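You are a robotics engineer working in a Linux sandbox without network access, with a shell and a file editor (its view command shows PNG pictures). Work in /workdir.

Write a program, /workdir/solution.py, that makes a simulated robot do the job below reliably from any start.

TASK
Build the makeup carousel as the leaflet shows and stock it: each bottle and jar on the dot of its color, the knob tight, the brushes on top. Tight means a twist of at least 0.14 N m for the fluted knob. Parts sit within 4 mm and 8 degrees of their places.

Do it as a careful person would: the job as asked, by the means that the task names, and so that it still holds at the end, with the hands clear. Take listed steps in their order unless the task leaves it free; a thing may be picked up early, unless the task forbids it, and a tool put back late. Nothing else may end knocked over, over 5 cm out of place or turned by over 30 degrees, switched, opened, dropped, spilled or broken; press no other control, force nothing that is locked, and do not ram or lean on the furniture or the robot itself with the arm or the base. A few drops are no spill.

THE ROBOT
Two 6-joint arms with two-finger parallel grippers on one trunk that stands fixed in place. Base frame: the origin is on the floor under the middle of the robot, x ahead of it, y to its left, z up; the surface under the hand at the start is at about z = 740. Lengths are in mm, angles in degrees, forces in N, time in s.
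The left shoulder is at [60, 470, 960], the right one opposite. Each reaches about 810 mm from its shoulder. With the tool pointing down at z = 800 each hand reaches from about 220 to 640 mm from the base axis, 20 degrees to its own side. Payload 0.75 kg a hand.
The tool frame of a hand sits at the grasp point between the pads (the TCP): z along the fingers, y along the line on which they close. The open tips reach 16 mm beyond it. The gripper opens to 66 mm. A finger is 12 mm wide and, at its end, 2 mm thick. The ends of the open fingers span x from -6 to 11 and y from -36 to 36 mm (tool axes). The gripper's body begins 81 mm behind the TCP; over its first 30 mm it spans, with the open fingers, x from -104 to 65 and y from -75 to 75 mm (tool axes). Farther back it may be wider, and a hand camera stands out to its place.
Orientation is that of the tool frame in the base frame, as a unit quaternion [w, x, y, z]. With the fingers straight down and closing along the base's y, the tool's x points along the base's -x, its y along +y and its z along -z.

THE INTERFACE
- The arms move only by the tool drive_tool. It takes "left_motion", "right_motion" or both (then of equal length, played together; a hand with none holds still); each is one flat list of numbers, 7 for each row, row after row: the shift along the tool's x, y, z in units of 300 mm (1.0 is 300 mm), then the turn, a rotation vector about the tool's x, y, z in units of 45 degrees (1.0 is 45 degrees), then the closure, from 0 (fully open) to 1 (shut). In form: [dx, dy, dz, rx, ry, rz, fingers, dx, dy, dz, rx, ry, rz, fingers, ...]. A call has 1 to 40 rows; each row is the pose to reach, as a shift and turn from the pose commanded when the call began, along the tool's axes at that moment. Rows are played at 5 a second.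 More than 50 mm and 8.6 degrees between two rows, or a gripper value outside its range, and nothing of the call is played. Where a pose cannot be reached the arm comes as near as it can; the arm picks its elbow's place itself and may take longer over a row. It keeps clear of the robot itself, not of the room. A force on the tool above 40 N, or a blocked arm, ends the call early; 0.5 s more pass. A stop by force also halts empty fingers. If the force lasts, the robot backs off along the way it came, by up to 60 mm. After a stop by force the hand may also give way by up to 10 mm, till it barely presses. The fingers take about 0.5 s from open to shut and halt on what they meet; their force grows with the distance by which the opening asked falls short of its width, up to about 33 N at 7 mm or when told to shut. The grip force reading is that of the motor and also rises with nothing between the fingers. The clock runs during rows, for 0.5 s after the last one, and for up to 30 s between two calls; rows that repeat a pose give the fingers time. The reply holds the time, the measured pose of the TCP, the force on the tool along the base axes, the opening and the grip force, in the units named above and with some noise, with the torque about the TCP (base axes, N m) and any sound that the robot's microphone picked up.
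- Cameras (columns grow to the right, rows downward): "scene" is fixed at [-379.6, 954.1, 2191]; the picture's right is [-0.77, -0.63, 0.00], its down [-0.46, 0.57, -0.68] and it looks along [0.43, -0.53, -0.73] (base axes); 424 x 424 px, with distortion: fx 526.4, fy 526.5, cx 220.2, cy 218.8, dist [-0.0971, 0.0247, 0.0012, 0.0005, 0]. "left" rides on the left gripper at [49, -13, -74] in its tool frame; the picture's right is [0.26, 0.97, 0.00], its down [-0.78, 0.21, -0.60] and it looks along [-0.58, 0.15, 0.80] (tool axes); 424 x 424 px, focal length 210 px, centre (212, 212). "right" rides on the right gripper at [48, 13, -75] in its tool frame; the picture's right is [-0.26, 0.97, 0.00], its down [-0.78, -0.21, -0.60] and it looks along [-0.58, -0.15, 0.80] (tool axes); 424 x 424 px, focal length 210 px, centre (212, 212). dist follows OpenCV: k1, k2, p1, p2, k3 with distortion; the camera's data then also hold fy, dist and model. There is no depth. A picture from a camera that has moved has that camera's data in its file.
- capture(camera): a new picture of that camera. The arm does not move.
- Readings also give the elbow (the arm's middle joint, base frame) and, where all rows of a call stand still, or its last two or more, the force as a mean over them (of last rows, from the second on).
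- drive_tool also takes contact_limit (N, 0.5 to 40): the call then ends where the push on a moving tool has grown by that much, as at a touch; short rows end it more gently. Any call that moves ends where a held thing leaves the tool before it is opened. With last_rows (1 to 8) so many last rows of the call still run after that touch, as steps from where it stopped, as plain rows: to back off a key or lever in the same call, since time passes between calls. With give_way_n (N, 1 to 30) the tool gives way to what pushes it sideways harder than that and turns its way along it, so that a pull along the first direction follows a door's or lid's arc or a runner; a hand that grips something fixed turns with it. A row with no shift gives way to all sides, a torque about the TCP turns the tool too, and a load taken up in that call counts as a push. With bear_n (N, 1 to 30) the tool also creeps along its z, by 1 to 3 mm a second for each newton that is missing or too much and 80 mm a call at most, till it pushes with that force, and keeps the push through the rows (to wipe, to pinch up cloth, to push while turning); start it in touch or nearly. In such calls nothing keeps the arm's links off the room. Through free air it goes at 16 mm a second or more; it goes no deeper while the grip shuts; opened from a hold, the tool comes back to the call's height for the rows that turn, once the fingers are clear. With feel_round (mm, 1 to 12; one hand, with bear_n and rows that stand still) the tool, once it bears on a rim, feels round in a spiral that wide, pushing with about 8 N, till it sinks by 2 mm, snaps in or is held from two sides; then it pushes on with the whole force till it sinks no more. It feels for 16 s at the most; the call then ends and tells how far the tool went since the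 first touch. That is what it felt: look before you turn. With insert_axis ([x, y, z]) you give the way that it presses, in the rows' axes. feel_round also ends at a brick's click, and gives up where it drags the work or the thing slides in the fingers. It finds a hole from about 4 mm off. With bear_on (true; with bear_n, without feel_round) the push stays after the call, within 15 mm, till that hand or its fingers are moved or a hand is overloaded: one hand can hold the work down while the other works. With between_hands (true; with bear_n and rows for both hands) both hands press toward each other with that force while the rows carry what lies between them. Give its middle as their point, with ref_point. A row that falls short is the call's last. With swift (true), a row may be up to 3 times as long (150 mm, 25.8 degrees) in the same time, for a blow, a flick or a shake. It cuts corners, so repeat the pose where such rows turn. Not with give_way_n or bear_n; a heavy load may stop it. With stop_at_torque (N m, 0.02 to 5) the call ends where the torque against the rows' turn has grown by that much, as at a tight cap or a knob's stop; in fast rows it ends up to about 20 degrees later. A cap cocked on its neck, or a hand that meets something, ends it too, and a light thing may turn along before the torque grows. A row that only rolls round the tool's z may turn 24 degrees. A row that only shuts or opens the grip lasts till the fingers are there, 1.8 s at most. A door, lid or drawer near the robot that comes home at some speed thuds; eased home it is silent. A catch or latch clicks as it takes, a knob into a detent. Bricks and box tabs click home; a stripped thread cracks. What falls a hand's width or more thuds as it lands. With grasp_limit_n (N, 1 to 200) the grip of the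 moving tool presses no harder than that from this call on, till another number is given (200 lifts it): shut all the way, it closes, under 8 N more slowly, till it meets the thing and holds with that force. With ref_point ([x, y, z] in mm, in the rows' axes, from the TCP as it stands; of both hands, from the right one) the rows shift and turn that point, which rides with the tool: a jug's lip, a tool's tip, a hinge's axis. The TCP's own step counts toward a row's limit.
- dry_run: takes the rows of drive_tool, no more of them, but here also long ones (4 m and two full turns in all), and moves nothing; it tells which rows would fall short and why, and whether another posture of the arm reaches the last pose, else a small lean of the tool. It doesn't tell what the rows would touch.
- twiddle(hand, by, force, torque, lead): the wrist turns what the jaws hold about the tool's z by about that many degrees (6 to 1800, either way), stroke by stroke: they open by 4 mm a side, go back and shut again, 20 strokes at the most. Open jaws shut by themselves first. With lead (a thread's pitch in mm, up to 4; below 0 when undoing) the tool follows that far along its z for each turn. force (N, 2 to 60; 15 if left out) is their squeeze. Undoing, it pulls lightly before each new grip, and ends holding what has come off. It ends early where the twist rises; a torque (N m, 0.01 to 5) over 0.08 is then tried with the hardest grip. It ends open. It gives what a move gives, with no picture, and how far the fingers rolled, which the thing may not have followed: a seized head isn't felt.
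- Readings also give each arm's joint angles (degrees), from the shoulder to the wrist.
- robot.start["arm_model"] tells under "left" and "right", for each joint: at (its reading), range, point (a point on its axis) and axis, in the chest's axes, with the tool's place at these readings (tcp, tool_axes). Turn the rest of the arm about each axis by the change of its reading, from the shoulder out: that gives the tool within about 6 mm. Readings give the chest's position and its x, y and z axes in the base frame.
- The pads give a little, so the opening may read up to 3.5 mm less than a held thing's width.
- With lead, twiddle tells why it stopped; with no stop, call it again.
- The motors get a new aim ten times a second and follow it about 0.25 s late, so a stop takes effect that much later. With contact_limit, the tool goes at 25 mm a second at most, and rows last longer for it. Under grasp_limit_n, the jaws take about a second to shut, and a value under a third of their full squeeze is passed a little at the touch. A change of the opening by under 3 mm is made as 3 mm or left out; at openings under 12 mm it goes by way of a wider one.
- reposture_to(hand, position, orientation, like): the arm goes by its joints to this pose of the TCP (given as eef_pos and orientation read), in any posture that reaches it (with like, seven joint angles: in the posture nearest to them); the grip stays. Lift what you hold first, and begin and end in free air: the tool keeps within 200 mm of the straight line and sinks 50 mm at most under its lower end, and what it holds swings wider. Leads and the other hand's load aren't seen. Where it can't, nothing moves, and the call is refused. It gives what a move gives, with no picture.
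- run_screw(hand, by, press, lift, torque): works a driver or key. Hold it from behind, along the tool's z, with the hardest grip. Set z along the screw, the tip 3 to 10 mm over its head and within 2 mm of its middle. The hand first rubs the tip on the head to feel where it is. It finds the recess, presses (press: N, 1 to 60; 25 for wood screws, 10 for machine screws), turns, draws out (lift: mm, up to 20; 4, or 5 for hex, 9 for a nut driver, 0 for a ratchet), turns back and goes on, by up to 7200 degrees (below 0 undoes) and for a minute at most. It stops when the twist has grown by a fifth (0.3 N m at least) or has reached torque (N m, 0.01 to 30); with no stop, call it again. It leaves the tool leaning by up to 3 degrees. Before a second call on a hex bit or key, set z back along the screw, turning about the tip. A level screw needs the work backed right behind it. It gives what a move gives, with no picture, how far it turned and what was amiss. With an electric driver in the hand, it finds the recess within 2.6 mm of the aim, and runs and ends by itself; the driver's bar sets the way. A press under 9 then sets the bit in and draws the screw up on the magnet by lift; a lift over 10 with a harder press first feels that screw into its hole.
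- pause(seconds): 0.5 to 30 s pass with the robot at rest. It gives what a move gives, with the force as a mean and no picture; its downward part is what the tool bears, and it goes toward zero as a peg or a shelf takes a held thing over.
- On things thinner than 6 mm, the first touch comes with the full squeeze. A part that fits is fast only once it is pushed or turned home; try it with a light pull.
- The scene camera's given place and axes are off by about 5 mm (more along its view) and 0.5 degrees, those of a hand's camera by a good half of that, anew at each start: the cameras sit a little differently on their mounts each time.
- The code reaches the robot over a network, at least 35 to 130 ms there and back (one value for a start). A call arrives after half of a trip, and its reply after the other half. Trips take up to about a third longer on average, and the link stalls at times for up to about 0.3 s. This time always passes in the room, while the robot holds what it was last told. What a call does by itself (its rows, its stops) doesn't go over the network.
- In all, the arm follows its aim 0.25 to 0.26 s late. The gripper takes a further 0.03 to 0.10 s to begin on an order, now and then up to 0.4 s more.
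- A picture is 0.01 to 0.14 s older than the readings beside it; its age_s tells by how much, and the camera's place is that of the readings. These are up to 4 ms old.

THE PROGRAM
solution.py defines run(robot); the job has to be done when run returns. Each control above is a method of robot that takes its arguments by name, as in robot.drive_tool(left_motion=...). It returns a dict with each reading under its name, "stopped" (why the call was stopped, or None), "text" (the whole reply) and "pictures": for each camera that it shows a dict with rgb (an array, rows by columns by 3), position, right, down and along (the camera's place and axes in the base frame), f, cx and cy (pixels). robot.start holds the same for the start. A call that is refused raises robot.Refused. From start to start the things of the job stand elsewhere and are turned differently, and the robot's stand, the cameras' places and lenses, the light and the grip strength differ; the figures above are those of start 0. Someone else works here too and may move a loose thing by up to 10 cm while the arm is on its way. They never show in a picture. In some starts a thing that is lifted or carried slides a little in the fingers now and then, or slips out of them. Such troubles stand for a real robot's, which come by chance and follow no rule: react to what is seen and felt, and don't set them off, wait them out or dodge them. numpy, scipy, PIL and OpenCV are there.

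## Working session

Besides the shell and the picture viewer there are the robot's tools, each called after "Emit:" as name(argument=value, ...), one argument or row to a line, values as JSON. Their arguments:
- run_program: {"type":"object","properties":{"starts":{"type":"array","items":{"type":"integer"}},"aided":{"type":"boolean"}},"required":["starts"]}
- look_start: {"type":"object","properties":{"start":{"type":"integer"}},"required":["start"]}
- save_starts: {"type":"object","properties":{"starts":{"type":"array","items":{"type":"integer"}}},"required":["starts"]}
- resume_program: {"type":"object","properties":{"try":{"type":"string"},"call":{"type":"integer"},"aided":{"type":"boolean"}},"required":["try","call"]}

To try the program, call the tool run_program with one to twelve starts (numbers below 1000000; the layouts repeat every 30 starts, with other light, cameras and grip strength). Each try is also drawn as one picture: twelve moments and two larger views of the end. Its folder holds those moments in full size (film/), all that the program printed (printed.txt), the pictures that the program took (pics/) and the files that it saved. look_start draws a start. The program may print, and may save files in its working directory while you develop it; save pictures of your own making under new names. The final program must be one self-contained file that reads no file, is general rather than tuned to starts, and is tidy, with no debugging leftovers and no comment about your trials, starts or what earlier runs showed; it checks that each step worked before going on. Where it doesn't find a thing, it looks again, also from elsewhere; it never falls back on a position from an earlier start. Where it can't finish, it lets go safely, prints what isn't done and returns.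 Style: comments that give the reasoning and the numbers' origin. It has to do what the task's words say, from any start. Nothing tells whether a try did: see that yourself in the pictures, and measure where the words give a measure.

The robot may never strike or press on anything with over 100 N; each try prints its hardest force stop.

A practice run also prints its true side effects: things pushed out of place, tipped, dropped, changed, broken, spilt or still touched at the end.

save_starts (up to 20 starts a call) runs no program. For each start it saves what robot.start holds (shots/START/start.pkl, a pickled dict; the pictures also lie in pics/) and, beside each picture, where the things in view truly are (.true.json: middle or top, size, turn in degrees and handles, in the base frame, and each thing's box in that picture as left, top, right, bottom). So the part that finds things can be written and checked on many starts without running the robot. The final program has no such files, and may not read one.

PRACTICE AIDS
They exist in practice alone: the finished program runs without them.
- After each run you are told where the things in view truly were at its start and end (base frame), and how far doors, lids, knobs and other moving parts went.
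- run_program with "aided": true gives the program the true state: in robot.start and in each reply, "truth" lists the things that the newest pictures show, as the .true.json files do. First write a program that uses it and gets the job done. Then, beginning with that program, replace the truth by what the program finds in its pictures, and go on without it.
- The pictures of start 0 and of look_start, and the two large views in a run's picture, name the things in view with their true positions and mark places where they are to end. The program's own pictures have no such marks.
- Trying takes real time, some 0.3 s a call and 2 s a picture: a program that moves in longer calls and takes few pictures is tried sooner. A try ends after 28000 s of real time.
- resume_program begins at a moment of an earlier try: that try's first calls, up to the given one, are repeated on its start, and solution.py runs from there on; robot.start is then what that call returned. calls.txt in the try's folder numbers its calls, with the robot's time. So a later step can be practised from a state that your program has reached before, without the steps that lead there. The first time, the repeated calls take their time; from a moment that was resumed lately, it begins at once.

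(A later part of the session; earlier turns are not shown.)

```bash
cd /workdir; cat src/g_arm.py src/h_find.py
```

```text
# -------------------------------------------------------------------------------- motion

OPEN = 66.0
PAD = np.array([1.5, 0.0, 8.0])   # the middle of the pads, in the tool's frame
STIFFNESS = np.array([0.75, 4.6, 4.0, 1.4, 0.65, 0.18])   # N m for a degree between aim and reading
# Friction: by how many degrees each joint's aim leads its reading at rest (row 0), while it
# moves up (row 1) and while it moves down (row -1), and how much a short move of it scatters.
LEAD = np.array([[0, -0.15, 0, 0, 0, 0], [0.1, 0.95, 0.45, 0.35, 0.22, 0.2], [-0.1, 0.15, -0.45, -0.35, -0.22, -0.2]])
SHOULDER_LEAD = (0, -0.1, -0.22)   # in the same rows: what each N m of the arm's own weight adds
SHOULDER_LIMIT = 11.6   # N m of weight; under more, the shoulder does not rise
SCATTER = np.array([0.06, 0.15, 0.15, 0.2, 0.13, 0.15])


class Trouble(Exception):
    """A step did not work; the message says how."""


class Arm:
    """One arm. It takes true poses, and makes up for its readings' errors and its friction."""

    def __init__(self, robot, side):
        self.robot, self.side = robot, side
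        self.calibration = Calibration(side)
        self.closure = 0.0
        self.held = None
        self.note(robot.start)
        self.aim = self.q.copy()
        self.bias = np.zeros(6)   # what the last moves needed on top of LEAD

    def note(self, reply):
        self.reply = reply
        self.q = read_joints(self.side, reply)
        self.gap = reply[self.side + "_finger_gap"]

    @property
    def T(self):
        return self.calibration.tool(self.q)

    @property
    def mass(self):
        return self.held.kind.mass if self.held else 0.0

    def balls(self, q, gap):
        """Balls that fill the hand and the forearm."""
        T, joints, _ = chain(self.side, self.calibration.true_joints(q))
        hand = hand_balls(self.side, round(gap))
        forearm = np.c_[np.linspace(joints[3], joints[2], 8), np.full(8, 40)]
        return np.vstack([np.c_[carry(T, hand[:, :3]), hand[:, 3]], forearm])

    def reading_for(self, T):
        q = self.calibration.reading_for(T)
        if q is None:
            raise Trouble("the %s arm cannot reach there" % self.side)
        return q

    def lead(self, q, ways):
        weight = gravity_load(self.side, q)
        lead = LEAD[ways, np.arange(6)] + self.bias - (gravity_load(self.side, q, self.mass) - weight) / STIFFNESS
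        lead[1] = min(lead[1] + SHOULDER_LEAD[ways[1]] * weight[1], 69.8 - q[1])   # its range ends at 70
        return lead

    def play(self, aims, **options):
        """Plays joint aims as rows. Returns False if the robot ended the call early."""
        # Within the limits for a row. Under a heavy load, haste reads as a force and stops the call.
        steps, longest = [self.aim], 40 if self.mass < 0.2 else 16
        for aim in aims:
            d = offset(chain(self.side, steps[-1])[0], chain(self.side, aim)[0])
            rolls = np.array_equal(steps[-1][:5], aim[:5])
            n = 1 + int(max(norm(d[:3]) / longest, norm(d[3:]) / (16 if rolls else 7.5)))
            steps += list(np.linspace(steps[-1], aim, n + 1)[1:])
        # Twenty rows turn by less than half a circle, so their rotation vectors stay unambiguous.
        for first in range(1, len(steps), 20):
            start, batch = chain(self.side, self.aim)[0], steps[first:first + 20]
            rows = [np.r_[offset(start, chain(self.side, aim)[0]) / np.repeat((300, 45), 3), self.closure]
                    for aim in batch]
            self.note(self.robot.drive_tool(**{self.side + "_motion": np.ravel(rows).tolist()}, **options))
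            if self.reply["stopped"] or "out of reach" in self.reply["text"]:
                self.take_aim()
                return False
            self.aim = batch[-1]
        return True

    def take_aim(self):
        """Rows count from the commanded pose. Where a call has left that unknown, this sets it."""
        self.aim = self.q.copy()
        reading = [self.reply[self.side + name] for name in ("_eef_pos", "_orientation", "_joint angles")]
        with contextlib.suppress(self.robot.Refused):
            self.note(self.robot.reposture_to(hand=self.side, **dict(zip(("position", "orientation", "like"), reading))))

    @property
    def grips(self):
        # The pads give by up to 3.5 mm, and by 1.3 mm on the thin dividers.
        return self.held is not None and self.gap > max(self.held.kind.grip.width - 5, 1.2)

    def track(self, readings, free=True):
        """Leads the joints through a list of readings. In free air, it learns from how they follow."""
        aims, before, ways, runs = [], self.q, np.zeros(6, int), np.zeros(6)
        for q in readings:
            step = np.where(np.abs(q - before) > 0.03, q - before, 0)
            runs = np.where(step * ways < 0, 0, runs) + np.abs(step)
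            ways = np.where(step != 0, np.sign(step).astype(int), ways)
            before = before + step
            aims.append(q + self.lead(q, ways))
        finished = self.play(aims + aims[-1:])
        if self.held and not self.grips:
            raise Trouble("the %s slipped out of the fingers" % self.held.name)
        if not finished:
            raise Trouble("the %s arm was stopped" % self.side)
        if free:
            self.bias += 0.5 * np.clip(readings[-1] - self.q, -1, 1) * (ways != 0)

    def straight(self, A, B, step):
        """Readings along the straight way between two poses, with a gentle start and end."""
        d = offset(A, B)
        n = 2 + int(1.5 * max(norm(d[:3]) / step, norm(d[3:]) / 7))
        return [self.reading_for(A @ nudge(d * share)) for share in eased(n)]

    def line(self, T, step=25, free=True):
        self.track(self.straight(self.T, T, step), free)

    def settle(self, T, point, spreads, tries=8):
        """Corrects until a point that rides with the tool is where it would be with the tool at T,
        to within spreads (shifts and turns in the base's axes). Returns the miss in their units."""
        frame = pose(point, T[:3, :3].T)
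        for attempt in range(tries + 1):
            miss = offset(self.T @ frame, T @ frame) / spreads
            if norm(miss) < 1 or attempt == tries:
                return norm(miss)
            J = transfer(inverse(frame)) @ jacobian(self.side, self.q) / np.array(spreads)[:, None]
            # Each joint that moves adds its scatter, so as few as possible are to move.
            offers = []
            for chosen in itertools.product((0, 1), repeat=6):
                A = J * chosen
                step = np.linalg.solve(A.T @ A + np.eye(6) / 4, A.T @ miss)
                offers.append((norm(miss - A @ step) ** 2 + norm(A * SCATTER) ** 2, step))
            self.track([self.q + min(offers[1:], key=lambda offer: offer[0])[1]])

    def roll(self, angle):
        """Rolls the wrist to an angle. Returns the twist (N m) that it then bears, going by its lag."""
        for step in np.linspace(self.aim[5], angle, 2 + int(abs(angle - self.aim[5]) / 160))[1:]:
            if not self.play([np.r_[self.aim[:5], step]] * 2):
                raise Trouble("the %s wrist was stopped" % self.side)
        return (self.aim[5] - self.q[5] - LEAD[1, 5]) * STIFFNESS[5]

    def open_to(self, gap):
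        if abs(self.closure - (1 - min(gap, OPEN) / OPEN)) > 0.01:
            self.closure = 1 - min(gap, OPEN) / OPEN
            self.play([self.aim] * 2)

    def shut(self, force=200):
        self.closure = 1.0
        self.play([self.aim] * 2, grasp_limit_n=force)

    def look(self):
        picture = Picture(self.robot.capture(camera=self.side)["pictures"][self.side], self.calibration, self.q)
        picture.cover_fingers(self.gap)
        return picture


def eased(n):
    return (1 - np.cos(np.pi * np.arange(1, n + 1) / n)) / 2


def swing(a, b):
    """Readings between two postures, by the joints."""
    n = 2 + int(1.5 * np.max(np.abs(b - a) / (4, 4, 5, 7, 7, 7)))
    return [a + (b - a) * share for share in eased(n)]


# ------------------------------------------------------------------------ finding things

# Where the pads go on a part, how wide it is there, and the turns at which they lie flat on it
# (a period as for parts). The fingertips reach 9 mm lower than these points.
Grip = collections.namedtuple("Grip", "points width period")


class Kind:
    """A sort of part. It looks the same after a turn by its period; 0 means that it is round.
    Its mass (kg) is what an arm has to bear."""

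    def __init__(self, name, shape, radius, height, period=0, grip=None, mass=0.05, proxy=None):
        self.name, self.shape, self.radius, self.height, self.period = name, shape, radius, height, period
        self.grip, self.mass = grip, mass
        self.proxy = proxy or shape   # what its colours are looked for with
        self.doubt = 12 if proxy else 4   # px by which the colours alone may misplace it

    def balls(self):
        """Points all over it, as balls without a radius."""
        points = self.shape.edges(np.array([1e4, 0, 0]))[:, :3]
        low = points * (1, 1, 0)
        points = np.vstack([points, low, low * 0.5])
        _, first = np.unique(np.rint(points / (4 + self.radius / 7)), axis=0, return_index=True)
        return np.c_[points[first], np.zeros(len(first))]

    @functools.cache
    def pattern(self, slant):
        """Points on the part and on the table round it, with their paints and weights, for an eye
        that lies toward +x, slant degrees from straight above. They hold for any turn of the part."""
        R = turn(1, slant)
        middle = UP * self.height / 2
        eye = middle + R[:, 2] * 420
        half = 1.25 * np.hypot(self.radius, self.height / 2 * R[0, 2]) + 8
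        u, v = np.meshgrid(*[np.linspace(-half, half, 41)] * 2)
        rays = middle + np.outer(u, R[:, 0]) + np.outer(v, R[:, 1]) - eye
        ground = eye - rays * (eye[2] / rays[:, 2:])
        names = np.array([str(paint) for paint, _, _ in self.proxy.solids] + ["ground"])
        casts = [self.proxy.cast(ground @ turn(2, yaw), eye @ turn(2, yaw)) for yaw in (0, 30, 60, 90)]
        seen = np.array([names[which] for which, _ in casts])
        paints = np.where((seen == seen[0]).all(0), seen[0], "None")
        away = cv2.distanceTransform((seen == "ground").all(0).reshape(u.shape).astype(np.uint8), cv2.DIST_L2, 3)
        away = away.ravel() * half / 20
        paints[(paints == "ground") & ((away < 3) | (away > 8 + half / 20))] = "None"
        points = ground + casts[0][1][:, None] * (eye - ground)
        groups = {p: np.flatnonzero(paints == p) for p in sorted(set(paints) - {"None"})}
        shares = {p: np.sqrt(len(i)) for p, i in groups.items() if p != "ground"}
        shares["ground"] = 0.4 * sum(shares.values())
        pattern = []
        for paint, i in groups.items():
            share = shares[paint] / sum(shares.values())
            i = i[np.random.RandomState(0).permutation(len(i))[:int(4 + 60 * share)]]
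            pattern.append((paint, points[i], share))
        return pattern

    def colour_score(self, picture, spots, thinning=1):
        """For each spot on the table: how much the picture looks as if the part stood there
        (0 to 1), and how much that view counts."""
        camera = picture.camera
        back = inverse(camera)
        feet = np.c_[spots, np.full(len(spots), TABLE_Z)]
        to_eye = camera[:3, 3] - feet - UP * self.height / 2
        distance = np.linalg.norm(to_eye, axis=1)
        slants = 10 * np.rint(np.degrees(np.arccos(to_eye[:, 2] / distance)) / 10).astype(int)
        middles = carry(back, feet + UP * self.height / 2)
        in_view = (middles[:, 2] > 30) & (np.abs(middles[:, :2]).max(1) < middles[:, 2] + self.radius)
        score, cover = np.zeros((2, len(spots)))
        for slant in np.unique(slants[in_view & (slants <= 60)]):
            i = np.flatnonzero(in_view & (slants == slant))
            toward = unit(to_eye[i] * (1, 1, 0))
            axes = np.stack([toward, np.cross(UP, toward), toward * 0 + UP], 1) @ camera[:3, :3]
            for paint, points, share in self.pattern(int(slant)):
                pixels = picture.project(carry(back, feet[i])[:, None] + points[::thinning] @ axes)
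                shown = picture.shows(pixels)
                u, v = np.moveaxis(np.rint(pixels).astype(int) * shown[..., None], -1, 0)
                # A geometric mean over the paints, so that each of them has to be there.
                alike = ((likeness(picture.tints[v, u], paint) * shown).sum(1) + 0.03) / (shown.sum(1) + 0.1)
                score[i] += share * np.log(np.maximum(alike, 0.01))
                cover[i] += share * shown.mean(1)
        return np.exp(score) * (cover > 0), np.clip(2 * cover - 1, 0, 1) * np.minimum(350 / distance, 1.5) ** 2

    def likely_spots(self, pictures, taken=(), count=1):
        """The spots on the table, clear of the (spot, radius) that are taken, where the pictures
        together best show the part: (score, spot)."""
        def agreement(spots, thinning):
            scores, weights = np.moveaxis([self.colour_score(p, spots, thinning) for p in pictures], 1, 0)
            return (scores * weights).sum(0) / (weights.sum(0) + 0.03 * len(pictures))

        def grid(middle, half, step):
            x, y = np.meshgrid(*(m + np.arange(-(h // step), h // step + 1) * step for m, h in zip(middle, half)))
            return np.c_[x.ravel(), y.ravel()]

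        step = 4 + self.radius // 4
        spots = grid((455, 0), (305, 700), step)   # all that the arms reach of the table
        for at, radius in taken:
            spots = spots[np.linalg.norm(spots - at, axis=1) > self.radius + radius - 6]
        rough, found = agreement(spots, 4), []
        for _ in range(count):
            spot = spots[rough.argmax()]
            rough[np.linalg.norm(spots - spot, axis=1) < 2 * self.radius] = -1
            near = grid(spot, (step, step), step / 5)
            scores = agreement(near, 1)
            found.append((scores.max(), near[scores.argmax()]))
        return found


def rack_proxy():
    s = Shape()
    s.solid("pink", prism(polygon(40), 30, 80))
    s.solid(None, prism(rectangle(104, 116), 0, 20))
    return s


FOOT = Kind("foot", foot_shape(), 75, 52, 0, Grip([(0, 0, 32)], 16, 0), 0.0)   # it is never lifted
RING = Kind("glide ring", ring_shape(), 28, 12, 0, Grip([(0, 0, 10.5)], 56, 0))
TURNTABLE = Kind("turntable", turntable_shape(), 113, 38, 360, Grip([(0, 0, 22)], 24, 90), 0.35)
JARS = [Kind(p + " jar", jar_shape(p), 20.4, 40, 0, Grip([(0, 0, 32)], 40.8, 0)) for p in ("yellow", "teal")]
LACQUERS = [Kind(p + " lacquer", lacquer_shape(p), 15, 74, 0, Grip([(0, 0, 58)], 16.2, 0)) for p in ("purple", "red")]
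PERFUME = Kind("perfume", bottle_shape("blue", 46, 24, 55, "gold", 79), 26, 79, 180, Grip([(0, 0, 69.5)], 19, 0))
FOUNDATIONS = [Kind(p + " foundation", bottle_shape(p, 27.6, 27.6, 59.4, "black", 83), 20, 83, 90,
                    Grip([(0, 0, 74)], 19, 0)) for p in ("tan", "brown")]
COLUMN = Kind("column", column_shape(), 24, 122, 90, Grip([(0, 0, 88)], 46, 90), 0.1)
DIVIDER = Kind("divider", add_divider(Shape()), 44, 100, 360, Grip([(-20, 0, 88)], 4, 180))
DECK = Kind("deck", deck_shape(), 70, 20, 90, Grip([(*at, 17.5) for at in CUPS], 30, 0), 0.12)
KNOB = Kind("knob", knob_shape(), 14.8, 36.7, 0, Grip([(0, 0, 29)], 29.6, 0))
BRUSH = Kind("brush", brush_shape(), 17.3, 70, 0, Grip([(0, 0, 61)], 34.8, 0))
RACK = Kind("rack", rack_shape(RACK_SLOTS), 70, 104, 180, proxy=rack_proxy())
EMPTY_RACK = Kind("rack", rack_shape(), 78, 20, 180)
# In the order of the search: a thing that has the colours of another comes after it.
KIT = [TURNTABLE, FOOT, DECK, RACK, PERFUME, *LACQUERS, *JARS, *FOUNDATIONS, *[BRUSH] * 4, RING, COLUMN, KNOB]


# ----------------------------------------------------------------------------- the survey

LANDMARKS = [FOOT, TURNTABLE, DECK, PERFUME, *LACQUERS, FOUNDATIONS[0]]   # none is like anything else


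def finger_sighting(pictures, gap):
    """Where the camera sits on its mount. The fingers are all that stays sharp in a mean picture."""
    first = pictures[0]
    mean = Picture(dict(first.data, rgb=np.mean([p.rgb for p in pictures], 0)), first.calibration, first.q)
    fit = mean.fit(fingers_shape(gap), inverse(camera_mount(first.calibration.side)),
                   firmness(Calibration.SPREAD[12:]), reaches=(24, 16, 10, 6, 4, 3, 2, 1.5, 1.5))
    if fit.match < 0.7:
        raise Trouble("a hand camera does not show its fingers where they should be")
    return Sighting(first.calibration, first.q, None, fit)


def colour_sightings(pictures):
    """Rough bearings of the landmarks, picture by picture, for a first calibration."""
    sightings, places = [], {}
    for kind in LANDMARKS:
        found = [(*kind.likely_spots([p])[0], p) for p in pictures]
        scores, spots = np.array([f[0] for f in found]), np.array([f[1] for f in found])
        # Uncalibrated views of one thing lie up to some 60 mm apart.
        friends = (np.linalg.norm(spots[:, None] - spots, axis=2) < 60) & (scores > 0.5)
        group = np.flatnonzero(friends[(friends @ scores ** 4).argmax()])
        if len(group) < 2:
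            continue
        places[kind] = upright(*spots[group].mean(0), TABLE_Z)
        for i in group:
            p = found[i][2]
            T = inverse(p.camera) @ upright(*spots[i], TABLE_Z)
            ray = unit(inverse(T)[:3, 3])
            info = np.zeros((6, 6))
            info[:3, :3] = (np.eye(3) - 0.99 * np.outer(ray, ray)) / 4.0 ** 2
            sightings.append(Sighting(p.calibration, p.q, kind, Fit(T, info, 1.0, 1.0)))
    return sightings, places
```

```bash
cd /workdir; cat src/i_world.py src/j_plan.py
```

```text
# ------------------------------------------------------------------------- the world model

class Thing:
    """A part and where it is: on the table, on another thing, or in a hand (its parent)."""

    def __init__(self, kind, T, parent=None):
        self.kind, self.name = kind, kind.name
        self.put(T, parent)

    def put(self, T, parent=None):
        self.parent = parent
        self.local = T if parent is None else inverse(parent.T) @ T

    @property
    def T(self):
        return self.local if self.parent is None else self.parent.T @ self.local

    @property
    def spot(self):
        return self.T[:2, 3]

    @property
    def ball(self):
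        """The middle and the radius of a ball that holds it."""
        return carry(self.T, UP * self.kind.height / 2), np.hypot(self.kind.radius, self.kind.height / 2)


class Seat(collections.namedtuple("Seat", "host local period entry guide", defaults=(0, 0.0, None))):
    """A place where a part is to go: its pose on a host (None for the table), after what turn the
    part fits again (0: any), how far above the seat it first touches, and the thing to aim by."""

    @property
    def T(self):
        return self.local if self.host is None else self.host.T @ self.local

    def turned(self, degrees):
        return self._replace(local=self.local @ upright(0, 0, 0, degrees))


class Table:
    """Where the table top is bare, as two pictures at least show, and where something tall stands."""
    CELL = 5.0
    CORNER = np.array([100.0, -850.0])

    def __init__(self, pictures, things):
        cells = np.moveaxis(np.mgrid[:170, :340], 0, -1) * self.CELL + self.CORNER
        votes = np.zeros(cells.shape[:2], int)
        for p in pictures:
            points = carry(inverse(p.camera), np.insert(cells, 2, TABLE_Z, axis=-1))
            pixels = p.project(points)
            shown = p.shows(pixels) & (points[..., 2] > 50)
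            u, v = np.moveaxis(np.rint(pixels).astype(int) * shown[..., None], -1, 0)
            votes += shown & (likeness(p.tints[v, u], "table") > 0.5)
        known = np.any([np.linalg.norm(cells - t.spot, axis=-1) < t.kind.radius + 12 for t in things], 0)
        speck = np.ones((3, 3), np.uint8)
        other = cv2.morphologyEx((~known & (votes < 2)).astype(np.uint8), cv2.MORPH_OPEN, speck)
        # Toward the robot the table just ends. Elsewhere the leaflet or a wall stands in the way.
        tall = (~known & (votes < 1) & ((cells[..., 0] > 480) | (cells[..., 1] < -560))).astype(np.uint8)
        tall = cv2.morphologyEx(tall, cv2.MORPH_OPEN, np.ones((7, 7), np.uint8))
        self.bare, self.open = (cv2.distanceTransform(1 - m, cv2.DIST_L2, 5) * self.CELL for m in (other, tall))

    def read(self, layer, points):
        i = np.clip(np.rint((points[..., :2] - self.CORNER) / self.CELL).astype(int), 0, np.array(layer.shape) - 1)
        return layer[i[..., 0], i[..., 1]]

    def room(self, spots):
        """How far the table reaches round each spot."""
        return self.read(self.bare, spots)

    def distance(self, points):
        """How far points are from the leaflet (270 high), the walls and the robot's own stand."""
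        x, y, z = points.T
        standing = np.where(y < -560, self.read(self.open, points), np.maximum(self.read(self.open, points), z - 1020))
        plate = np.maximum(x - 172, z - 835)
        bases = np.maximum(np.hypot(x - 60, np.abs(y) - 470) - 80, z - 1020)
        return np.minimum.reduce([standing, plate, bases])


class World:
    """All that is known of the things on the table."""

    def __init__(self):
        self.things = []
        self.table = None

    def loose(self):
        return [t for t in self.things if t.parent is None]

    def clearance(self, balls, apart=(), enough=30.0):
        """The least distance between balls and anything but the table top and the things apart."""
        least = min(enough, (self.table.distance(balls[:, :3]) - balls[:, 3]).min())
        for thing in self.things:
            if thing not in apart:
                middle, radius = thing.ball
                near = balls[np.linalg.norm(balls[:, :3] - middle, axis=1) - balls[:, 3] < radius + least]
                if len(near):
                    gaps = thing.kind.shape.distance(carry(inverse(thing.T), near[:, :3])) - near[:, 3]
                    least = min(least, gaps.min())
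        return least

    def one(self, kind):
        return self.all(kind)[0]

    def all(self, kind):
        return [t for t in self.things if t.kind is kind]

    def in_the_way(self, thing, camera):
        """The shapes, with their poses in the camera's frame, that may hide some of a thing."""
        def cone(t):
            middle, radius = t.ball
            ray = middle - camera[:3, 3]
            return unit(ray), np.arcsin(min(1.0, radius / norm(ray)))

        (way, width), back = cone(thing), inverse(camera)
        return [(t.kind.shape, back @ t.T) for t in self.things if t is not thing
                and np.arccos(np.clip(cone(t)[0] @ way, -1, 1)) < cone(t)[1] + width]

    def best_views(self, thing, pictures):
        weights = [thing.kind.colour_score(p, thing.spot[None], 2)[1][0] for p in pictures]
        return [pictures[i] for i in np.argsort(weights)[::-1] if weights[i] > 0.1]

    def find_turn(self, thing, pictures):
        """Turns a thing so that its edges best agree with the pictures."""
        if thing.kind.period and pictures:
            step = min(6, 300 / thing.kind.radius)
            poses = [upright(*thing.T[:3, 3], yaw) for yaw in np.arange(0, thing.kind.period, step)]
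            results = [p.search(thing.kind.shape, inverse(p.camera) @ poses, thing.kind.doubt) for p in pictures]
            thing.put(poses[np.sum([[score for score, _ in r] for r in results], 0).argmax()])

    def sight(self, thing, picture, span, spreads=(6, 6, 6, 2, 2, 5)):
        """Fits a thing to a picture, up to span pixels from where it is expected."""
        shape, others = thing.kind.shape, self.in_the_way(thing, picture.camera)
        expected = inverse(picture.camera) @ thing.T
        (_, start), = picture.search(shape, [expected], span, others)
        return picture.fit(shape, expected, firmness(spreads), others, start=start)

    def locate(self, thing, pictures):
        """Puts a thing where the pictures show one standing on the table. Returns whether they do."""
        kind, before, offers = thing.kind, thing.T, []
        taken = [(t.spot, t.kind.radius) for t in self.things if t is not thing and t.T[2, 3] < TABLE_Z + 30]
        spots = kind.likely_spots(pictures, taken, count=5)
        for score, spot in spots:
            if score > max(0.25, 0.6 * spots[0][0]):
                thing.put(upright(*spot, TABLE_Z))
                views = self.best_views(thing, pictures)[:3]
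                self.find_turn(thing, views[:2])
                matches = [self.sight(thing, p, kind.doubt).match for p in views]
                offers.append((score * np.mean(matches or [0]) ** 2, thing.T))
        merit, T = max(offers, key=lambda offer: offer[0], default=(0, None))
        thing.put(T if merit > 0.2 else before)
        return merit > 0.2

    def search(self, kinds, pictures):
        """Adds a thing of each kind that the pictures show. Returns the kinds that they don't."""
        missing = []
        for kind in kinds:
            thing = Thing(kind, np.eye(4))
            if self.locate(thing, pictures):
                self.things.append(thing)
            else:
                missing.append(kind)
        return missing

    def dot_colours(self, pictures):
        """The tint of the dot in each of the turntable's pockets."""
        turntable, tints = self.one(TURNTABLE), []
        for at, _ in POCKETS:
            points, seen = np.c_[polygon(6, at), np.full(24, FLOOR + 0.5)], []
            for p in pictures:
                T = inverse(p.camera) @ turntable.T
                pixels = p.project(carry(T, points))
                shown = p.shows(pixels) & (carry(T, points)[:, 2] > 30)
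                for shape, where in [(TURNTABLE.shape, T), *self.in_the_way(turntable, p.camera)]:
                    shown &= shape.cast(carry(inverse(where) @ T, points), inverse(where)[:3, 3], -0.4)[0] < 0
                u, v = np.rint(pixels[shown]).astype(int).T
                seen += list(p.tints[v, u])
            tints.append(np.median(seen, 0) if seen else None)
        return tints

    def refine(self, pictures, own_fingers):
        """Fits the calibrations and the places of the things to the edges in all pictures."""
        views = {t: self.best_views(t, pictures) for t in self.things}
        for rough in (True, False):
            sightings = [Sighting(p.calibration, p.q, t, self.sight(t, p, t.kind.doubt if rough else 1))
                         for t in views for p in views[t]]
            places = {t: t.T for t in self.things}
            misses = adjust(own_fingers + [s for s in sightings if s.fit.match > 0.55], places)
            for thing, T in places.items():
                thing.put(upright(*T[:2, 3], TABLE_Z, yaw_of(T)))
        return misses

    def unpack_rack(self):
        """From now on, the dividers are things of their own."""
        rack = self.one(RACK)
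        rack.kind = EMPTY_RACK
        self.things += [Thing(DIVIDER, rack.T @ slot, rack) for slot in RACK_SLOTS]


# ------------------------------------------------------------------------------- planning

TRAVEL_Z = TABLE_Z + 145   # over the tallest loose thing, wherever someone may have put it
BRACE_GAP = 18
TILTS = (0, 10, 20, 28, 36, 44, 50, 53, 56, -12, -24)

# A way to move a thing: the arm, the tool's pose in the thing's frame, and how far the fingers
# open to take it.
Plan = collections.namedtuple("Plan", "cost arm grasp opening")


def leaning(position, yaw, tilt):
    """A tool that points down, and tilt degrees toward yaw. Its camera is on the opposite side."""
    return pose(position, turn(2, yaw) @ turn(1, -tilt) @ POINTING_DOWN)


def turns(period):
    return range(0, 360, period or 15)


def moved_balls(T, balls):
    return np.c_[carry(T, balls[:, :3]), balls[:, 3]]


def raised(T, by):
    return shifted(T, UP * by)


def within_reach(side, T):
    """The pose T, drawn toward the shoulder as far as the arm needs."""
    wrist = T[:3, 3] - T[:3, 2] * HAND - SHOULDER[side]
    excess = norm(wrist[:2]) - np.sqrt(max(590 ** 2 - wrist[2] ** 2, 0))
    return shifted(T, -max(excess, 0) * unit(wrist * (1, 1, 0)))


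class Planner:
    """Chooses grasps and ways that the arms can reach and that touch nothing."""

    def __init__(self, world, arms):
        self.world, self.arms = world, arms

    def clearance(self, arm, q, gap, apart=(), load=None):
        """The room round an arm in a posture, and round its load (kind, pose in the tool's frame).
        apart lists the things and arms that don't count."""
        balls = arm.balls(q, gap)
        # The fingertips may come close to the table top; the rest of the hand may not.
        body = balls[balls[:, 3] > 0]
        least = min((body[:, 2] - body[:, 3]).min() - TABLE_Z, balls[:, 2].min() - TABLE_Z + 10)
        if load:
            balls = np.vstack([balls, moved_balls(arm.calibration.tool(q) @ load[1], load[0].balls)])
        for other in self.arms:
            if other is not arm and other not in apart:
                theirs = other.balls(other.q, other.gap)
                apart_by = np.linalg.norm(balls[:, None, :3] - theirs[:, :3], axis=-1) - balls[:, 3:] - theirs[:, 3]
                least = min(least, apart_by.min() - 10)
        return min(least, self.world.clearance(balls, apart))

    def posture_cost(self, arm, T, lift, mass):
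        """How awkward it is for an arm to come straight down to T from lift mm above."""
        postures = [arm.calibration.reading_for(raised(T, by)) for by in (0, lift)]
        cost = sum(strain(q) for q in postures)
        return cost if cost < np.inf and gravity_load(arm.side, postures[0], mass)[1] < SHOULDER_LIMIT else np.inf

    def crowding(self, arm, T, gap, apart):
        """How close the hand comes to other things on its way down to T, as a cost."""
        room = min(self.clearance(arm, arm.reading_for(raised(T, by)), gap, [*apart, *self.arms]) for by in (3, 18, 35))
        return np.inf if room < 2.5 else 3 * max(0, 1 - room / 14) ** 2

    def lift_over(self, seat):
        return max(TRAVEL_Z - seat.T[2, 3], seat.entry + 25, 35)

    def plan(self, thing, seat, lift=None, tilts=TILTS):
        """The cheapest way to take a thing to a seat, or None. With lift, it only rises so far."""
        grip, options = thing.kind.grip, []
        opening = min(OPEN, grip.width + (13 if thing.kind is DIVIDER else 22))
        known = {}

        def cached(function, arm, T, *more):
            key = (function, arm, *np.round(T[:3].ravel(), 2), more[0])
            if key not in known:
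                known[key] = function(arm, T, *more)
            return known[key]

        for arm, point, yaw, tilt in itertools.product(self.arms, grip.points, turns(grip.period), tilts):
            if not grip.period:   # one of the turns is to point straight away from the shoulder
                yaw += heading(carry(thing.T, point)[:2] - SHOULDER[arm.side][:2]) - yaw_of(thing.T)
            # At the very end of the reach, the fingers' last millimetres have to do.
            grasp = leaning(point, yaw, tilt) @ pose(-PAD - UP * 4 * (tilt > 45))
            T = thing.T @ grasp
            # A tool that leans backward hides the seat from its camera.
            cost = (tilt / (40 if tilt > 0 else 18)) ** 2 + 2 * (tilt > 45)
            cost += self.posture_cost(arm, T, lift or max(TRAVEL_Z - thing.T[2, 3], 35), thing.kind.mass)
            if cost < np.inf:
                for end in (seat.turned(by).T @ grasp for by in turns(seat.period)):
                    total = cost + 1.5 * cached(self.posture_cost, arm, end, lift or self.lift_over(seat), thing.kind.mass)
                    if total < np.inf:
                        options.append((Plan(total, arm, grasp, opening), T, end))
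        best = None
        for plan, T, end in sorted(options, key=lambda option: option[0].cost):
            if best and plan.cost >= best.cost:
                break
            cost = plan.cost + cached(self.crowding, plan.arm, T, opening, [thing])
            if cost < (best.cost if best else np.inf):
                cost += cached(self.crowding, plan.arm, end, grip.width + 9, [thing])
                if cost < (best.cost if best else np.inf):
                    best = plan._replace(cost=cost)
        return best

    def best_turn(self, arm, seat, lift=None):
        """The seat, turned so that the arm best brings what it holds there."""
        thing, offers = arm.held, []
        for by in turns(seat.period):
            turned = seat.turned(by)
            T = turned.T @ inverse(thing.local)
            cost = 1.5 * self.posture_cost(arm, T, lift or self.lift_over(seat), arm.mass)
            if cost < np.inf:
                offers.append((cost + self.crowding(arm, T, thing.kind.grip.width + 9, [thing]), turned))
        cost, turned = min(offers, key=lambda offer: offer[0], default=(np.inf, None))
        if cost == np.inf:
            raise Trouble("the %s cannot be set down the way it lies in the fingers" % thing.name)
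        return turned

    def brace(self, arm):
        """How an arm can pinch the outer end of a divider, clear of a hand that turns the knob:
        the cost, the divider and the tool's pose in its frame."""
        def profile(balls):
            return np.c_[np.linalg.norm(balls[:, :2], axis=1), balls[:, 2]]

        on_knob = raised(self.world.one(DECK).T, DECK_FLOOR + 29) @ leaning((0, 0, 0), 0, 0) @ pose(-PAD)
        swept, offers = hand_balls(arm.side, 40), []
        for divider, tilt in itertools.product(self.world.all(DIVIDER), range(10, 55, 5)):
            grasp = leaning((36, 0, 42), 0, -tilt) @ pose(-PAD)
            postures = [arm.calibration.reading_for(divider.T @ grasp @ pose((0, 0, -back))) for back in (0, 35, 70)]
            cost = sum(strain(q) for q in postures)
            if cost < np.inf:
                room = min(self.clearance(arm, q, BRACE_GAP, [divider, *self.arms]) for q in postures)
                balls = moved_balls(inverse(on_knob), arm.balls(postures[0], BRACE_GAP))
                spare = np.linalg.norm(profile(balls)[:, None] - profile(swept), axis=-1) - balls[:, 3:] - swept[:, 3]
                if room > 3 and spare.min() > 8:
                    offers.append((cost + 10 / room + 30 / spare.min(), divider, grasp))
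        if not offers:
            raise Trouble("the %s hand cannot hold the carousel" % arm.side)
        return min(offers, key=lambda offer: offer[0])

    def route(self, arm, goal):
        """Readings that take an arm, with what it holds, up, over everything and down to a pose."""
        load = arm.held and (arm.held.kind, arm.held.local)
        lowest = hand_balls(arm.side, round(arm.gap))
        lowest = np.vstack([lowest, moved_balls(load[1], load[0].balls)]) if load else lowest

        def room(q):
            return self.clearance(arm, q, arm.gap, [arm.held], load)

        def over(T, height):
            balls = moved_balls(T, lowest)
            return within_reach(arm.side, raised(T, max(0, height - (balls[:, 2] - balls[:, 3]).min())))

        offers = []
        for height, inward in itertools.product(TRAVEL_Z + np.array([0, 30, 60, 95, 130]), (0, 60, 120)):
            a, b = over(arm.T, height), over(goal, height)
            across = swing(arm.reading_for(a), arm.reading_for(b))
            if inward:   # a swing bulges away from the shoulder; this draws its middle in
                middle = arm.calibration.tool((across[0] + across[-1]) / 2)
                drawn = shifted(middle, inward * unit((SHOULDER[arm.side] - middle[:3, 3]) * (1, 1, 0)))
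                drawn = arm.calibration.reading_for(drawn)
                if strain(drawn) == np.inf:
                    continue
                bend = np.sin(np.pi * eased(len(across)))
                across = list(across + np.outer(bend, drawn - (across[0] + across[-1]) / 2))
            readings = across
            if norm(offset(arm.T, a)) > 4:
                readings = arm.straight(arm.T, a, 30) + readings
            if norm(offset(b, goal)) > 0.1:
                readings = readings + arm.straight(b, goal, 30)
            between = [(p + q) / 2 for p, q in zip(across, across[1:])]
            offers.append((min(room(q) for q in across + between), readings))
            if offers[-1][0] > 14:
                break
        least, readings = max(offers, key=lambda offer: offer[0])
        if least < 4:
            raise Trouble("no free way for the %s arm" % arm.side)
        return readings

    def free_spots(self, thing, keep_clear=()):
        """Spots on the bare table, each with the room between the thing there and anything else.
        keep_clear lists further (spot, radius)."""
        spots = np.mgrid[220:660:15.0, -640:640:15.0].reshape(2, -1).T
        others = [(t.spot, t.kind.radius) for t in self.world.loose() if t is not thing]
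        room = np.min([np.linalg.norm(spots - at, axis=1) - radius for at, radius in [*others, *keep_clear]], 0)
        room = np.minimum(room, self.world.table.room(spots) + 15) - thing.kind.radius
        return spots[room > 28], room[room > 28]

    def parking(self, thing, keep_clear, mover, taker):
        """Seats on the table, the best first, that one arm reaches and another reaches with ease."""
        spots, room = self.free_spots(thing, keep_clear)
        costs = np.maximum(0, 1 - room / 70) * 3 + np.linalg.norm(spots - thing.spot, axis=1) / 400
        for arm, far in ((mover, 620), (taker, 530)):
            reach = np.linalg.norm(spots - SHOULDER[arm.side][:2], axis=1)
            costs += (np.maximum(0, reach - far) ** 2 + np.maximum(0, 280 - reach) ** 2) / 45 ** 2
        seats = []
        for spot in spots[np.argsort(costs)]:
            if all(norm(spot - seat.T[:2, 3]) > 40 for seat in seats) and len(seats) < 10:
                seats.append(Seat(None, upright(*spot, TABLE_Z)))
        return seats

    def site(self):
        """Where to build: a spot that both arms reach well and that few things have to leave.
        Returns it, the discs that are to stay clear, and the things that stand in them."""
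        foot, offers = self.world.one(FOOT), []
        for spot in [foot.spot, *np.mgrid[310:480:10.0, -160:100:10.0].reshape(2, -1).T]:
            left, right = (norm(spot - SHOULDER[side][:2]) for side in ("left", "right"))
            # The right arm sets most parts and needs to point straight down over the middle.
            cost = (max(0, right - 520) / 22) ** 2 + (max(0, left - 580) / 35) ** 2
            if spot[0] < 310 or right > 545 or cost > 25 or self.world.table.room(spot) < FOOT.radius - 5:
                continue
            lane = np.linspace(foot.spot, spot, 12)
            blockers = []
            for t in self.world.loose():
                beside_lane = np.linalg.norm(lane - t.spot, axis=1).min() - t.kind.radius - FOOT.radius
                beside_rim = norm(spot - t.spot) - t.kind.radius - TURNTABLE.radius
                # The ring and the turntable are gone by the time the carousel is wide. The knob
                # and the brushes are taken from beside it when it is tall.
                needed = -np.inf if t.kind in (RING, TURNTABLE) else 45 if t.kind in (KNOB, BRUSH) else 22
                if t is not foot and (beside_lane < 8 + t.kind.height / 8 or beside_rim < needed):
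                    blockers.append(t)
                    cost += {EMPTY_RACK: np.inf, TURNTABLE: 6, DECK: 3}.get(t.kind, 1)
            discs = [(at, FOOT.radius) for at in lane] + [(spot, TURNTABLE.radius + 25)]
            offers.append((cost + norm(spot - foot.spot) / 300, spot, discs, blockers))
        cost, *choice = min(offers, key=lambda offer: offer[0], default=(np.inf,))
        if cost == np.inf:
            raise Trouble("no room for the carousel within reach of both arms")
        return choice
```

```bash
cd /workdir; cat src/k_hands.py
```

```text
# ------------------------------------------------------------------------------ handling

def rest_pose(side):
    return leaning((300, -470 * MIRROR[side], 1080), 0, 0)


# The right hand's views for the survey (x, y, z, yaw, tilt), mirrored for the left one. They
# cover the table between them, and differ in every joint, which the calibration needs.
VIEWS = ((260, -440, 1030, 15, -10), (420, -480, 1090, 105, -20), (480, -500, 1090, 90, -10),
         (400, -500, 1040, -30, 0), (360, -380, 1060, 15, -20), (340, -260, 1030, 15, -20),
         (460, -180, 1060, -60, -10), (360, -60, 1000, 60, -10), (260, -100, 1030, 30, -10))


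class Hands:
    """Looks for things, picks them up and sets them down."""

    def __init__(self, robot):
        self.world = World()
        self.arms = [Arm(robot, "left"), Arm(robot, "right")]
        self.planner = Planner(self.world, self.arms)

    def tour(self, arm):
        """Pictures of an arm's half of the table, taken from high above anything on it."""
        s, pictures = MIRROR[arm.side], []
        for x, y, z, yaw, tilt in VIEWS:
            arm.track(swing(arm.q, arm.reading_for(leaning((x, y * s, z), yaw * s, tilt))))
            pictures.append(arm.look())
        arm.track(swing(arm.q, arm.reading_for(rest_pose(arm.side))))
        return pictures

    def survey(self):
        """Calibrates both arms and finds the kit. Returns the pictures."""
        for arm in self.arms:
            arm.track(swing(arm.q, arm.reading_for(rest_pose(arm.side))))
        tours = [self.tour(arm) for arm in self.arms]
        own_fingers = [finger_sighting(tour, OPEN) for tour in tours]
        adjust(own_fingers, {})
        pictures = tours[0] + tours[1]
        for p in pictures:
            p.cover_fingers(OPEN)
        sightings, places = colour_sightings(pictures)
        adjust(own_fingers + sightings, places)
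        # The landmarks' edges sharpen the calibration enough to tell the smaller things apart.
        self.world.search(LANDMARKS, pictures)
        self.world.refine(pictures, own_fingers)
        self.world.things = []
        missing = self.world.search(KIT, pictures)
        if missing:
            raise Trouble("not found: " + ", ".join(kind.name for kind in missing))
        self.world.refine(pictures, own_fingers)
        self.world.table = Table(pictures, self.world.things)
        self.world.unpack_rack()
        return pictures

    def park(self, arm):
        if norm(arm.T[:2, 3] - rest_pose(arm.side)[:2, 3]) > 40:
            arm.track(self.planner.route(arm, rest_pose(arm.side)))

    def travel(self, arm, T):
        for other in self.arms:
            if other is not arm and other.closure < 1:
                self.park(other)
        arm.track(self.planner.route(arm, T))

    def view(self, arm, point, distance, turned=0):
        """A picture of a point from above."""
        offers = []
        for yaw, tilt in itertools.product(range(-180, 180, 30), (-20, -5, 10, 25)):
            T = leaning(point, yaw, tilt)
            # The camera looks at the fingertips, so the point is put a little beyond them.
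            T = T @ pose((0.33 * distance - 48, 0, 75 - 0.94 * distance))
            away = abs(wrap(yaw - turned - heading(point[:2] - SHOULDER[arm.side][:2])))
            T = raised(T, max(0, TRAVEL_Z + 20 - T[2, 3]))
            offers.append((strain(arm.calibration.reading_for(T)) + (away / 60) ** 2 + (tilt / 30) ** 2, T))
        cost, T = min(offers, key=lambda offer: offer[0])
        if cost == np.inf:
            T = within_reach(arm.side, leaning((*point[:2], TRAVEL_Z + 110), heading(point[:2] - SHOULDER[arm.side][:2]), 30))
        self.travel(arm, T)
        if not arm.held:
            arm.open_to(OPEN)
        return arm.look()

    def nearer_arm(self, spot):
        return min(self.arms, key=lambda arm: norm(spot - SHOULDER[arm.side][:2]))

    def spot(self, thing, picture, span=3):
        """Corrects the place of a thing that stands level. Returns whether it was seen."""
        fit = self.world.sight(thing, picture, span, (6, 6, 0.15, 0.1, 0.1, 4))
        if fit.match < 0.7 and thing.kind in (TURNTABLE, DECK):   # these turn at a touch
            before, fits = thing.local, [fit]
            for yaw in np.arange(-12, 13, 2.0):
                thing.local = before @ upright(0, 0, 0, yaw)
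                fits.append(self.world.sight(thing, picture, span, (6, 6, 0.15, 0.1, 0.1, 4)))
            thing.local, fit = before, max(fits, key=evidence)
        T = picture.camera @ fit.T
        self.log("spot", thing.name, offset(thing.T, T)[[0, 1, 2, 5]], round(fit.match, 2), round(fit.visible, 2))
        if fit.match > 0.6:
            thing.put(upright(*T[:2, 3], thing.T[2, 3], yaw_of(T)), thing.parent)
        return fit.match > 0.6

    def find_again(self, thing):
        """Looks for a loose thing round its last place, and then all over the table."""
        arm, last, pictures = self.nearer_arm(thing.spot), np.array([*thing.spot, TABLE_Z]), []
        for turned in (0, 90, -90):
            pictures.append(self.view(arm, last, 330, turned))
            if self.world.locate(thing, pictures):
                break
        else:
            for arm in self.arms:
                self.park(arm)
            pictures = self.tour(self.arms[0]) + self.tour(self.arms[1])
            if not self.world.locate(thing, pictures):
                raise Trouble("the %s is not to be found" % thing.name)
        self.spot(thing, self.world.best_views(thing, pictures)[0], thing.kind.doubt)
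        self.log("found", thing.name, thing.spot, len(pictures))

    def confirm(self, thing, picture, span):
        # Seen edge on, a divider hardly shows its place. Its rack does.
        if not self.spot(thing.parent if thing.kind is DIVIDER else thing, picture, span):
            raise Trouble("the %s is not where it was" % thing.name)

    def pick(self, thing, plan):
        arm, grip = plan.arm, thing.kind.grip
        depth = thing.kind.height - grip.points[0][2] + 9   # of the fingertips under its top
        T = thing.T @ plan.grasp
        behind = T @ pose((0, 0, max(depth + 50, TRAVEL_Z - T[2, 3] + 17) / T[2, 2]))
        direct = lean_of(T) > 135 and strain(arm.calibration.reading_for(behind)) < np.inf
        if direct:
            self.travel(arm, behind)
            arm.open_to(OPEN)
        self.confirm(thing, arm.look() if direct else self.view(arm, thing.T[:3, 3], 260), 8)
        over = raised(thing.T @ plan.grasp, depth + 12)
        arm.line(over, 15) if direct else self.travel(arm, over)
        self.confirm(thing, arm.look(), 5)
        arm.open_to(plan.opening)
        arm.line(raised(thing.T @ plan.grasp, depth + 3), 15)
        T = thing.T @ plan.grasp
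        arm.line(T, 8)
        arm.settle(T, PAD, (1.2, 1.2, 1.3, 2, 2, 2), 4)
        arm.shut()
        self.log("grip", arm.gap, offset(T, arm.T))
        if not max(grip.width - 4, 1.2) < arm.gap < grip.width + 2:
            raise Trouble("the fingers missed the " + thing.name)
        # The fingers have centred it between them, and squared it up if it has flat sides.
        miss = carry(inverse(arm.T) @ thing.T @ plan.grasp, PAD) - PAD
        thing.parent, thing.local = arm, pose(miss * (1, 0, 1)) @ inverse(plan.grasp)
        arm.held = thing

    def see_held(self, arm, picture):
        """Corrects how the load lies in the fingers. Returns by how much (mm) its foot was off."""
        thing, shape = arm.held, arm.held.kind.shape
        back, about = inverse(arm.calibration.mount()), inverse(thing.local) @ pose(PAD)
        expected = back @ thing.local
        fit = picture.fit(shape, expected, firmness((0.7, 0.4, 0.3, 0.5, 1.5, 1.5), about), reaches=(6, 4, 3, 2, 1.5, 1.5))
        self.log("held", offset(expected @ about, fit.T @ about), round(fit.match, 2), round(fit.visible, 2))
        if fit.match < 0.72:
            # Between flat pads it can slide two ways and swing about the line on which they close.
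            slides = [expected @ about @ nudge((x, 0, z, 0, swung, 0)) @ inverse(about) for x, z, swung in
                      itertools.product(range(-9, 10, 3), range(-6, 19, 3), range(-24, 25, 4))]
            ranked = sorted(picture.search(shape, slides, 3), key=lambda result: -result[0])
            loose = firmness((4, 0.5, 4, 1, 5, 3), about)
            best = max((picture.fit(shape, T, loose) for _, T in ranked[:6]), key=evidence)
            self.log("slid?", offset(expected @ about, best.T @ about), round(best.match, 2), round(best.visible, 2))
            fit = best if evidence(best) > 1.2 * evidence(fit) else fit
        if fit.match < 0.45:
            raise Trouble("the %s does not lie in the fingers as it should" % thing.name)
        thing.local = inverse(back) @ fit.T
        return norm(offset(expected, fit.T)[:3])

    def at(self, arm, seat, height):
        """The tool's pose that holds its load so far above a seat."""
        return raised(seat.T @ inverse(arm.held.local), height)

    def height(self, arm, seat):
        return arm.held.T[2, 3] - seat.T[2, 3]

    def bring(self, arm, seat):
        """Brings the load over a seat and looks at both. Returns the seat, turned to suit the arm."""
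        for _ in range(3):
            turned = self.planner.best_turn(arm, seat)
            self.travel(arm, self.at(arm, turned, seat.entry + 25))
            picture = arm.look()
            if self.see_held(arm, picture) < 6:
                break
        if seat.guide:
            self.spot(seat.guide, picture, 4)
        return turned

    def enter(self, arm, seat):
        """Gets the load started in its seat. The joints scatter by about as much as the seats
        forgive, so it may land on the rim: then it is lifted and tried again, a little aside."""
        thing = arm.held
        lead = (-44, 0, 0) if thing.kind is DIVIDER else (0, 0, 0)   # the part of it that enters
        # A push outside the glide ring rocks the turntable by up to 3 degrees, and the rim with it.
        lever = norm(carry(seat.T, lead)[:2] - self.world.one(FOOT).spot)
        rim = seat.entry - np.radians(3) * lever * (lever > RING.radius)
        for attempt in range(24):
            # The golden angle spreads the later tries evenly, up to 3 mm from the aim.
            aside = turn(2, 137.5 * attempt)[:, 0] * 0.65 * np.sqrt(max(attempt - 2, 0))
            over = shifted(self.at(arm, seat, seat.entry + 3), aside)
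            arm.line(over, 8)
            arm.settle(over, carry(thing.local, lead), (0.8, 0.8, 2, 1.5, 1.5, 2), 3)
            arm.line(raised(over, rim - seat.entry - 9), 4, free=False)
            picture = arm.look()
            self.see_held(arm, picture)
            self.spot(seat.guide, picture, 2)
            self.log("peck", offset(seat.T, thing.T), arm.reply[arm.side + "_force"])
            if self.height(arm, seat) < rim - 3:
                return
        raise Trouble("the %s does not go into its place" % thing.name)

    def lower(self, arm, seat):
        """Lowers the load until the seat bears it, or it sticks. Returns how high it still is."""
        stuck = 0
        while stuck < 4:
            goal = max(self.height(arm, seat) - 18, -2 - stuck)
            arm.line(self.at(arm, seat, goal), 6, free=False)
            height = self.height(arm, seat)
            self.log("lowered", round(goal), offset(seat.T, arm.held.T), arm.reply[arm.side + "_force"])
            if height < 1.5:
                break
            if height > goal + 3:
                stuck += 1
                arm.line(self.at(arm, seat, height + 2), 6, free=False)
        return height

    def release(self, arm, seat):
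        thing = arm.held
        T, arm.held = thing.T, None
        if seat.host is None:
            thing.put(upright(*T[:2, 3], TABLE_Z, yaw_of(T)))
        else:
            thing.put(seat.T, seat.host)
        arm.open_to(thing.kind.grip.width + 9)
        arm.line(raised(arm.T, thing.kind.height - thing.kind.grip.points[0][2] + 30), 12)

    def set_down(self, arm, seat):
        seat = self.bring(arm, seat)
        arm.line(self.at(arm, seat, 6), 10)
        self.lower(arm, seat)
        self.release(arm, seat)
```

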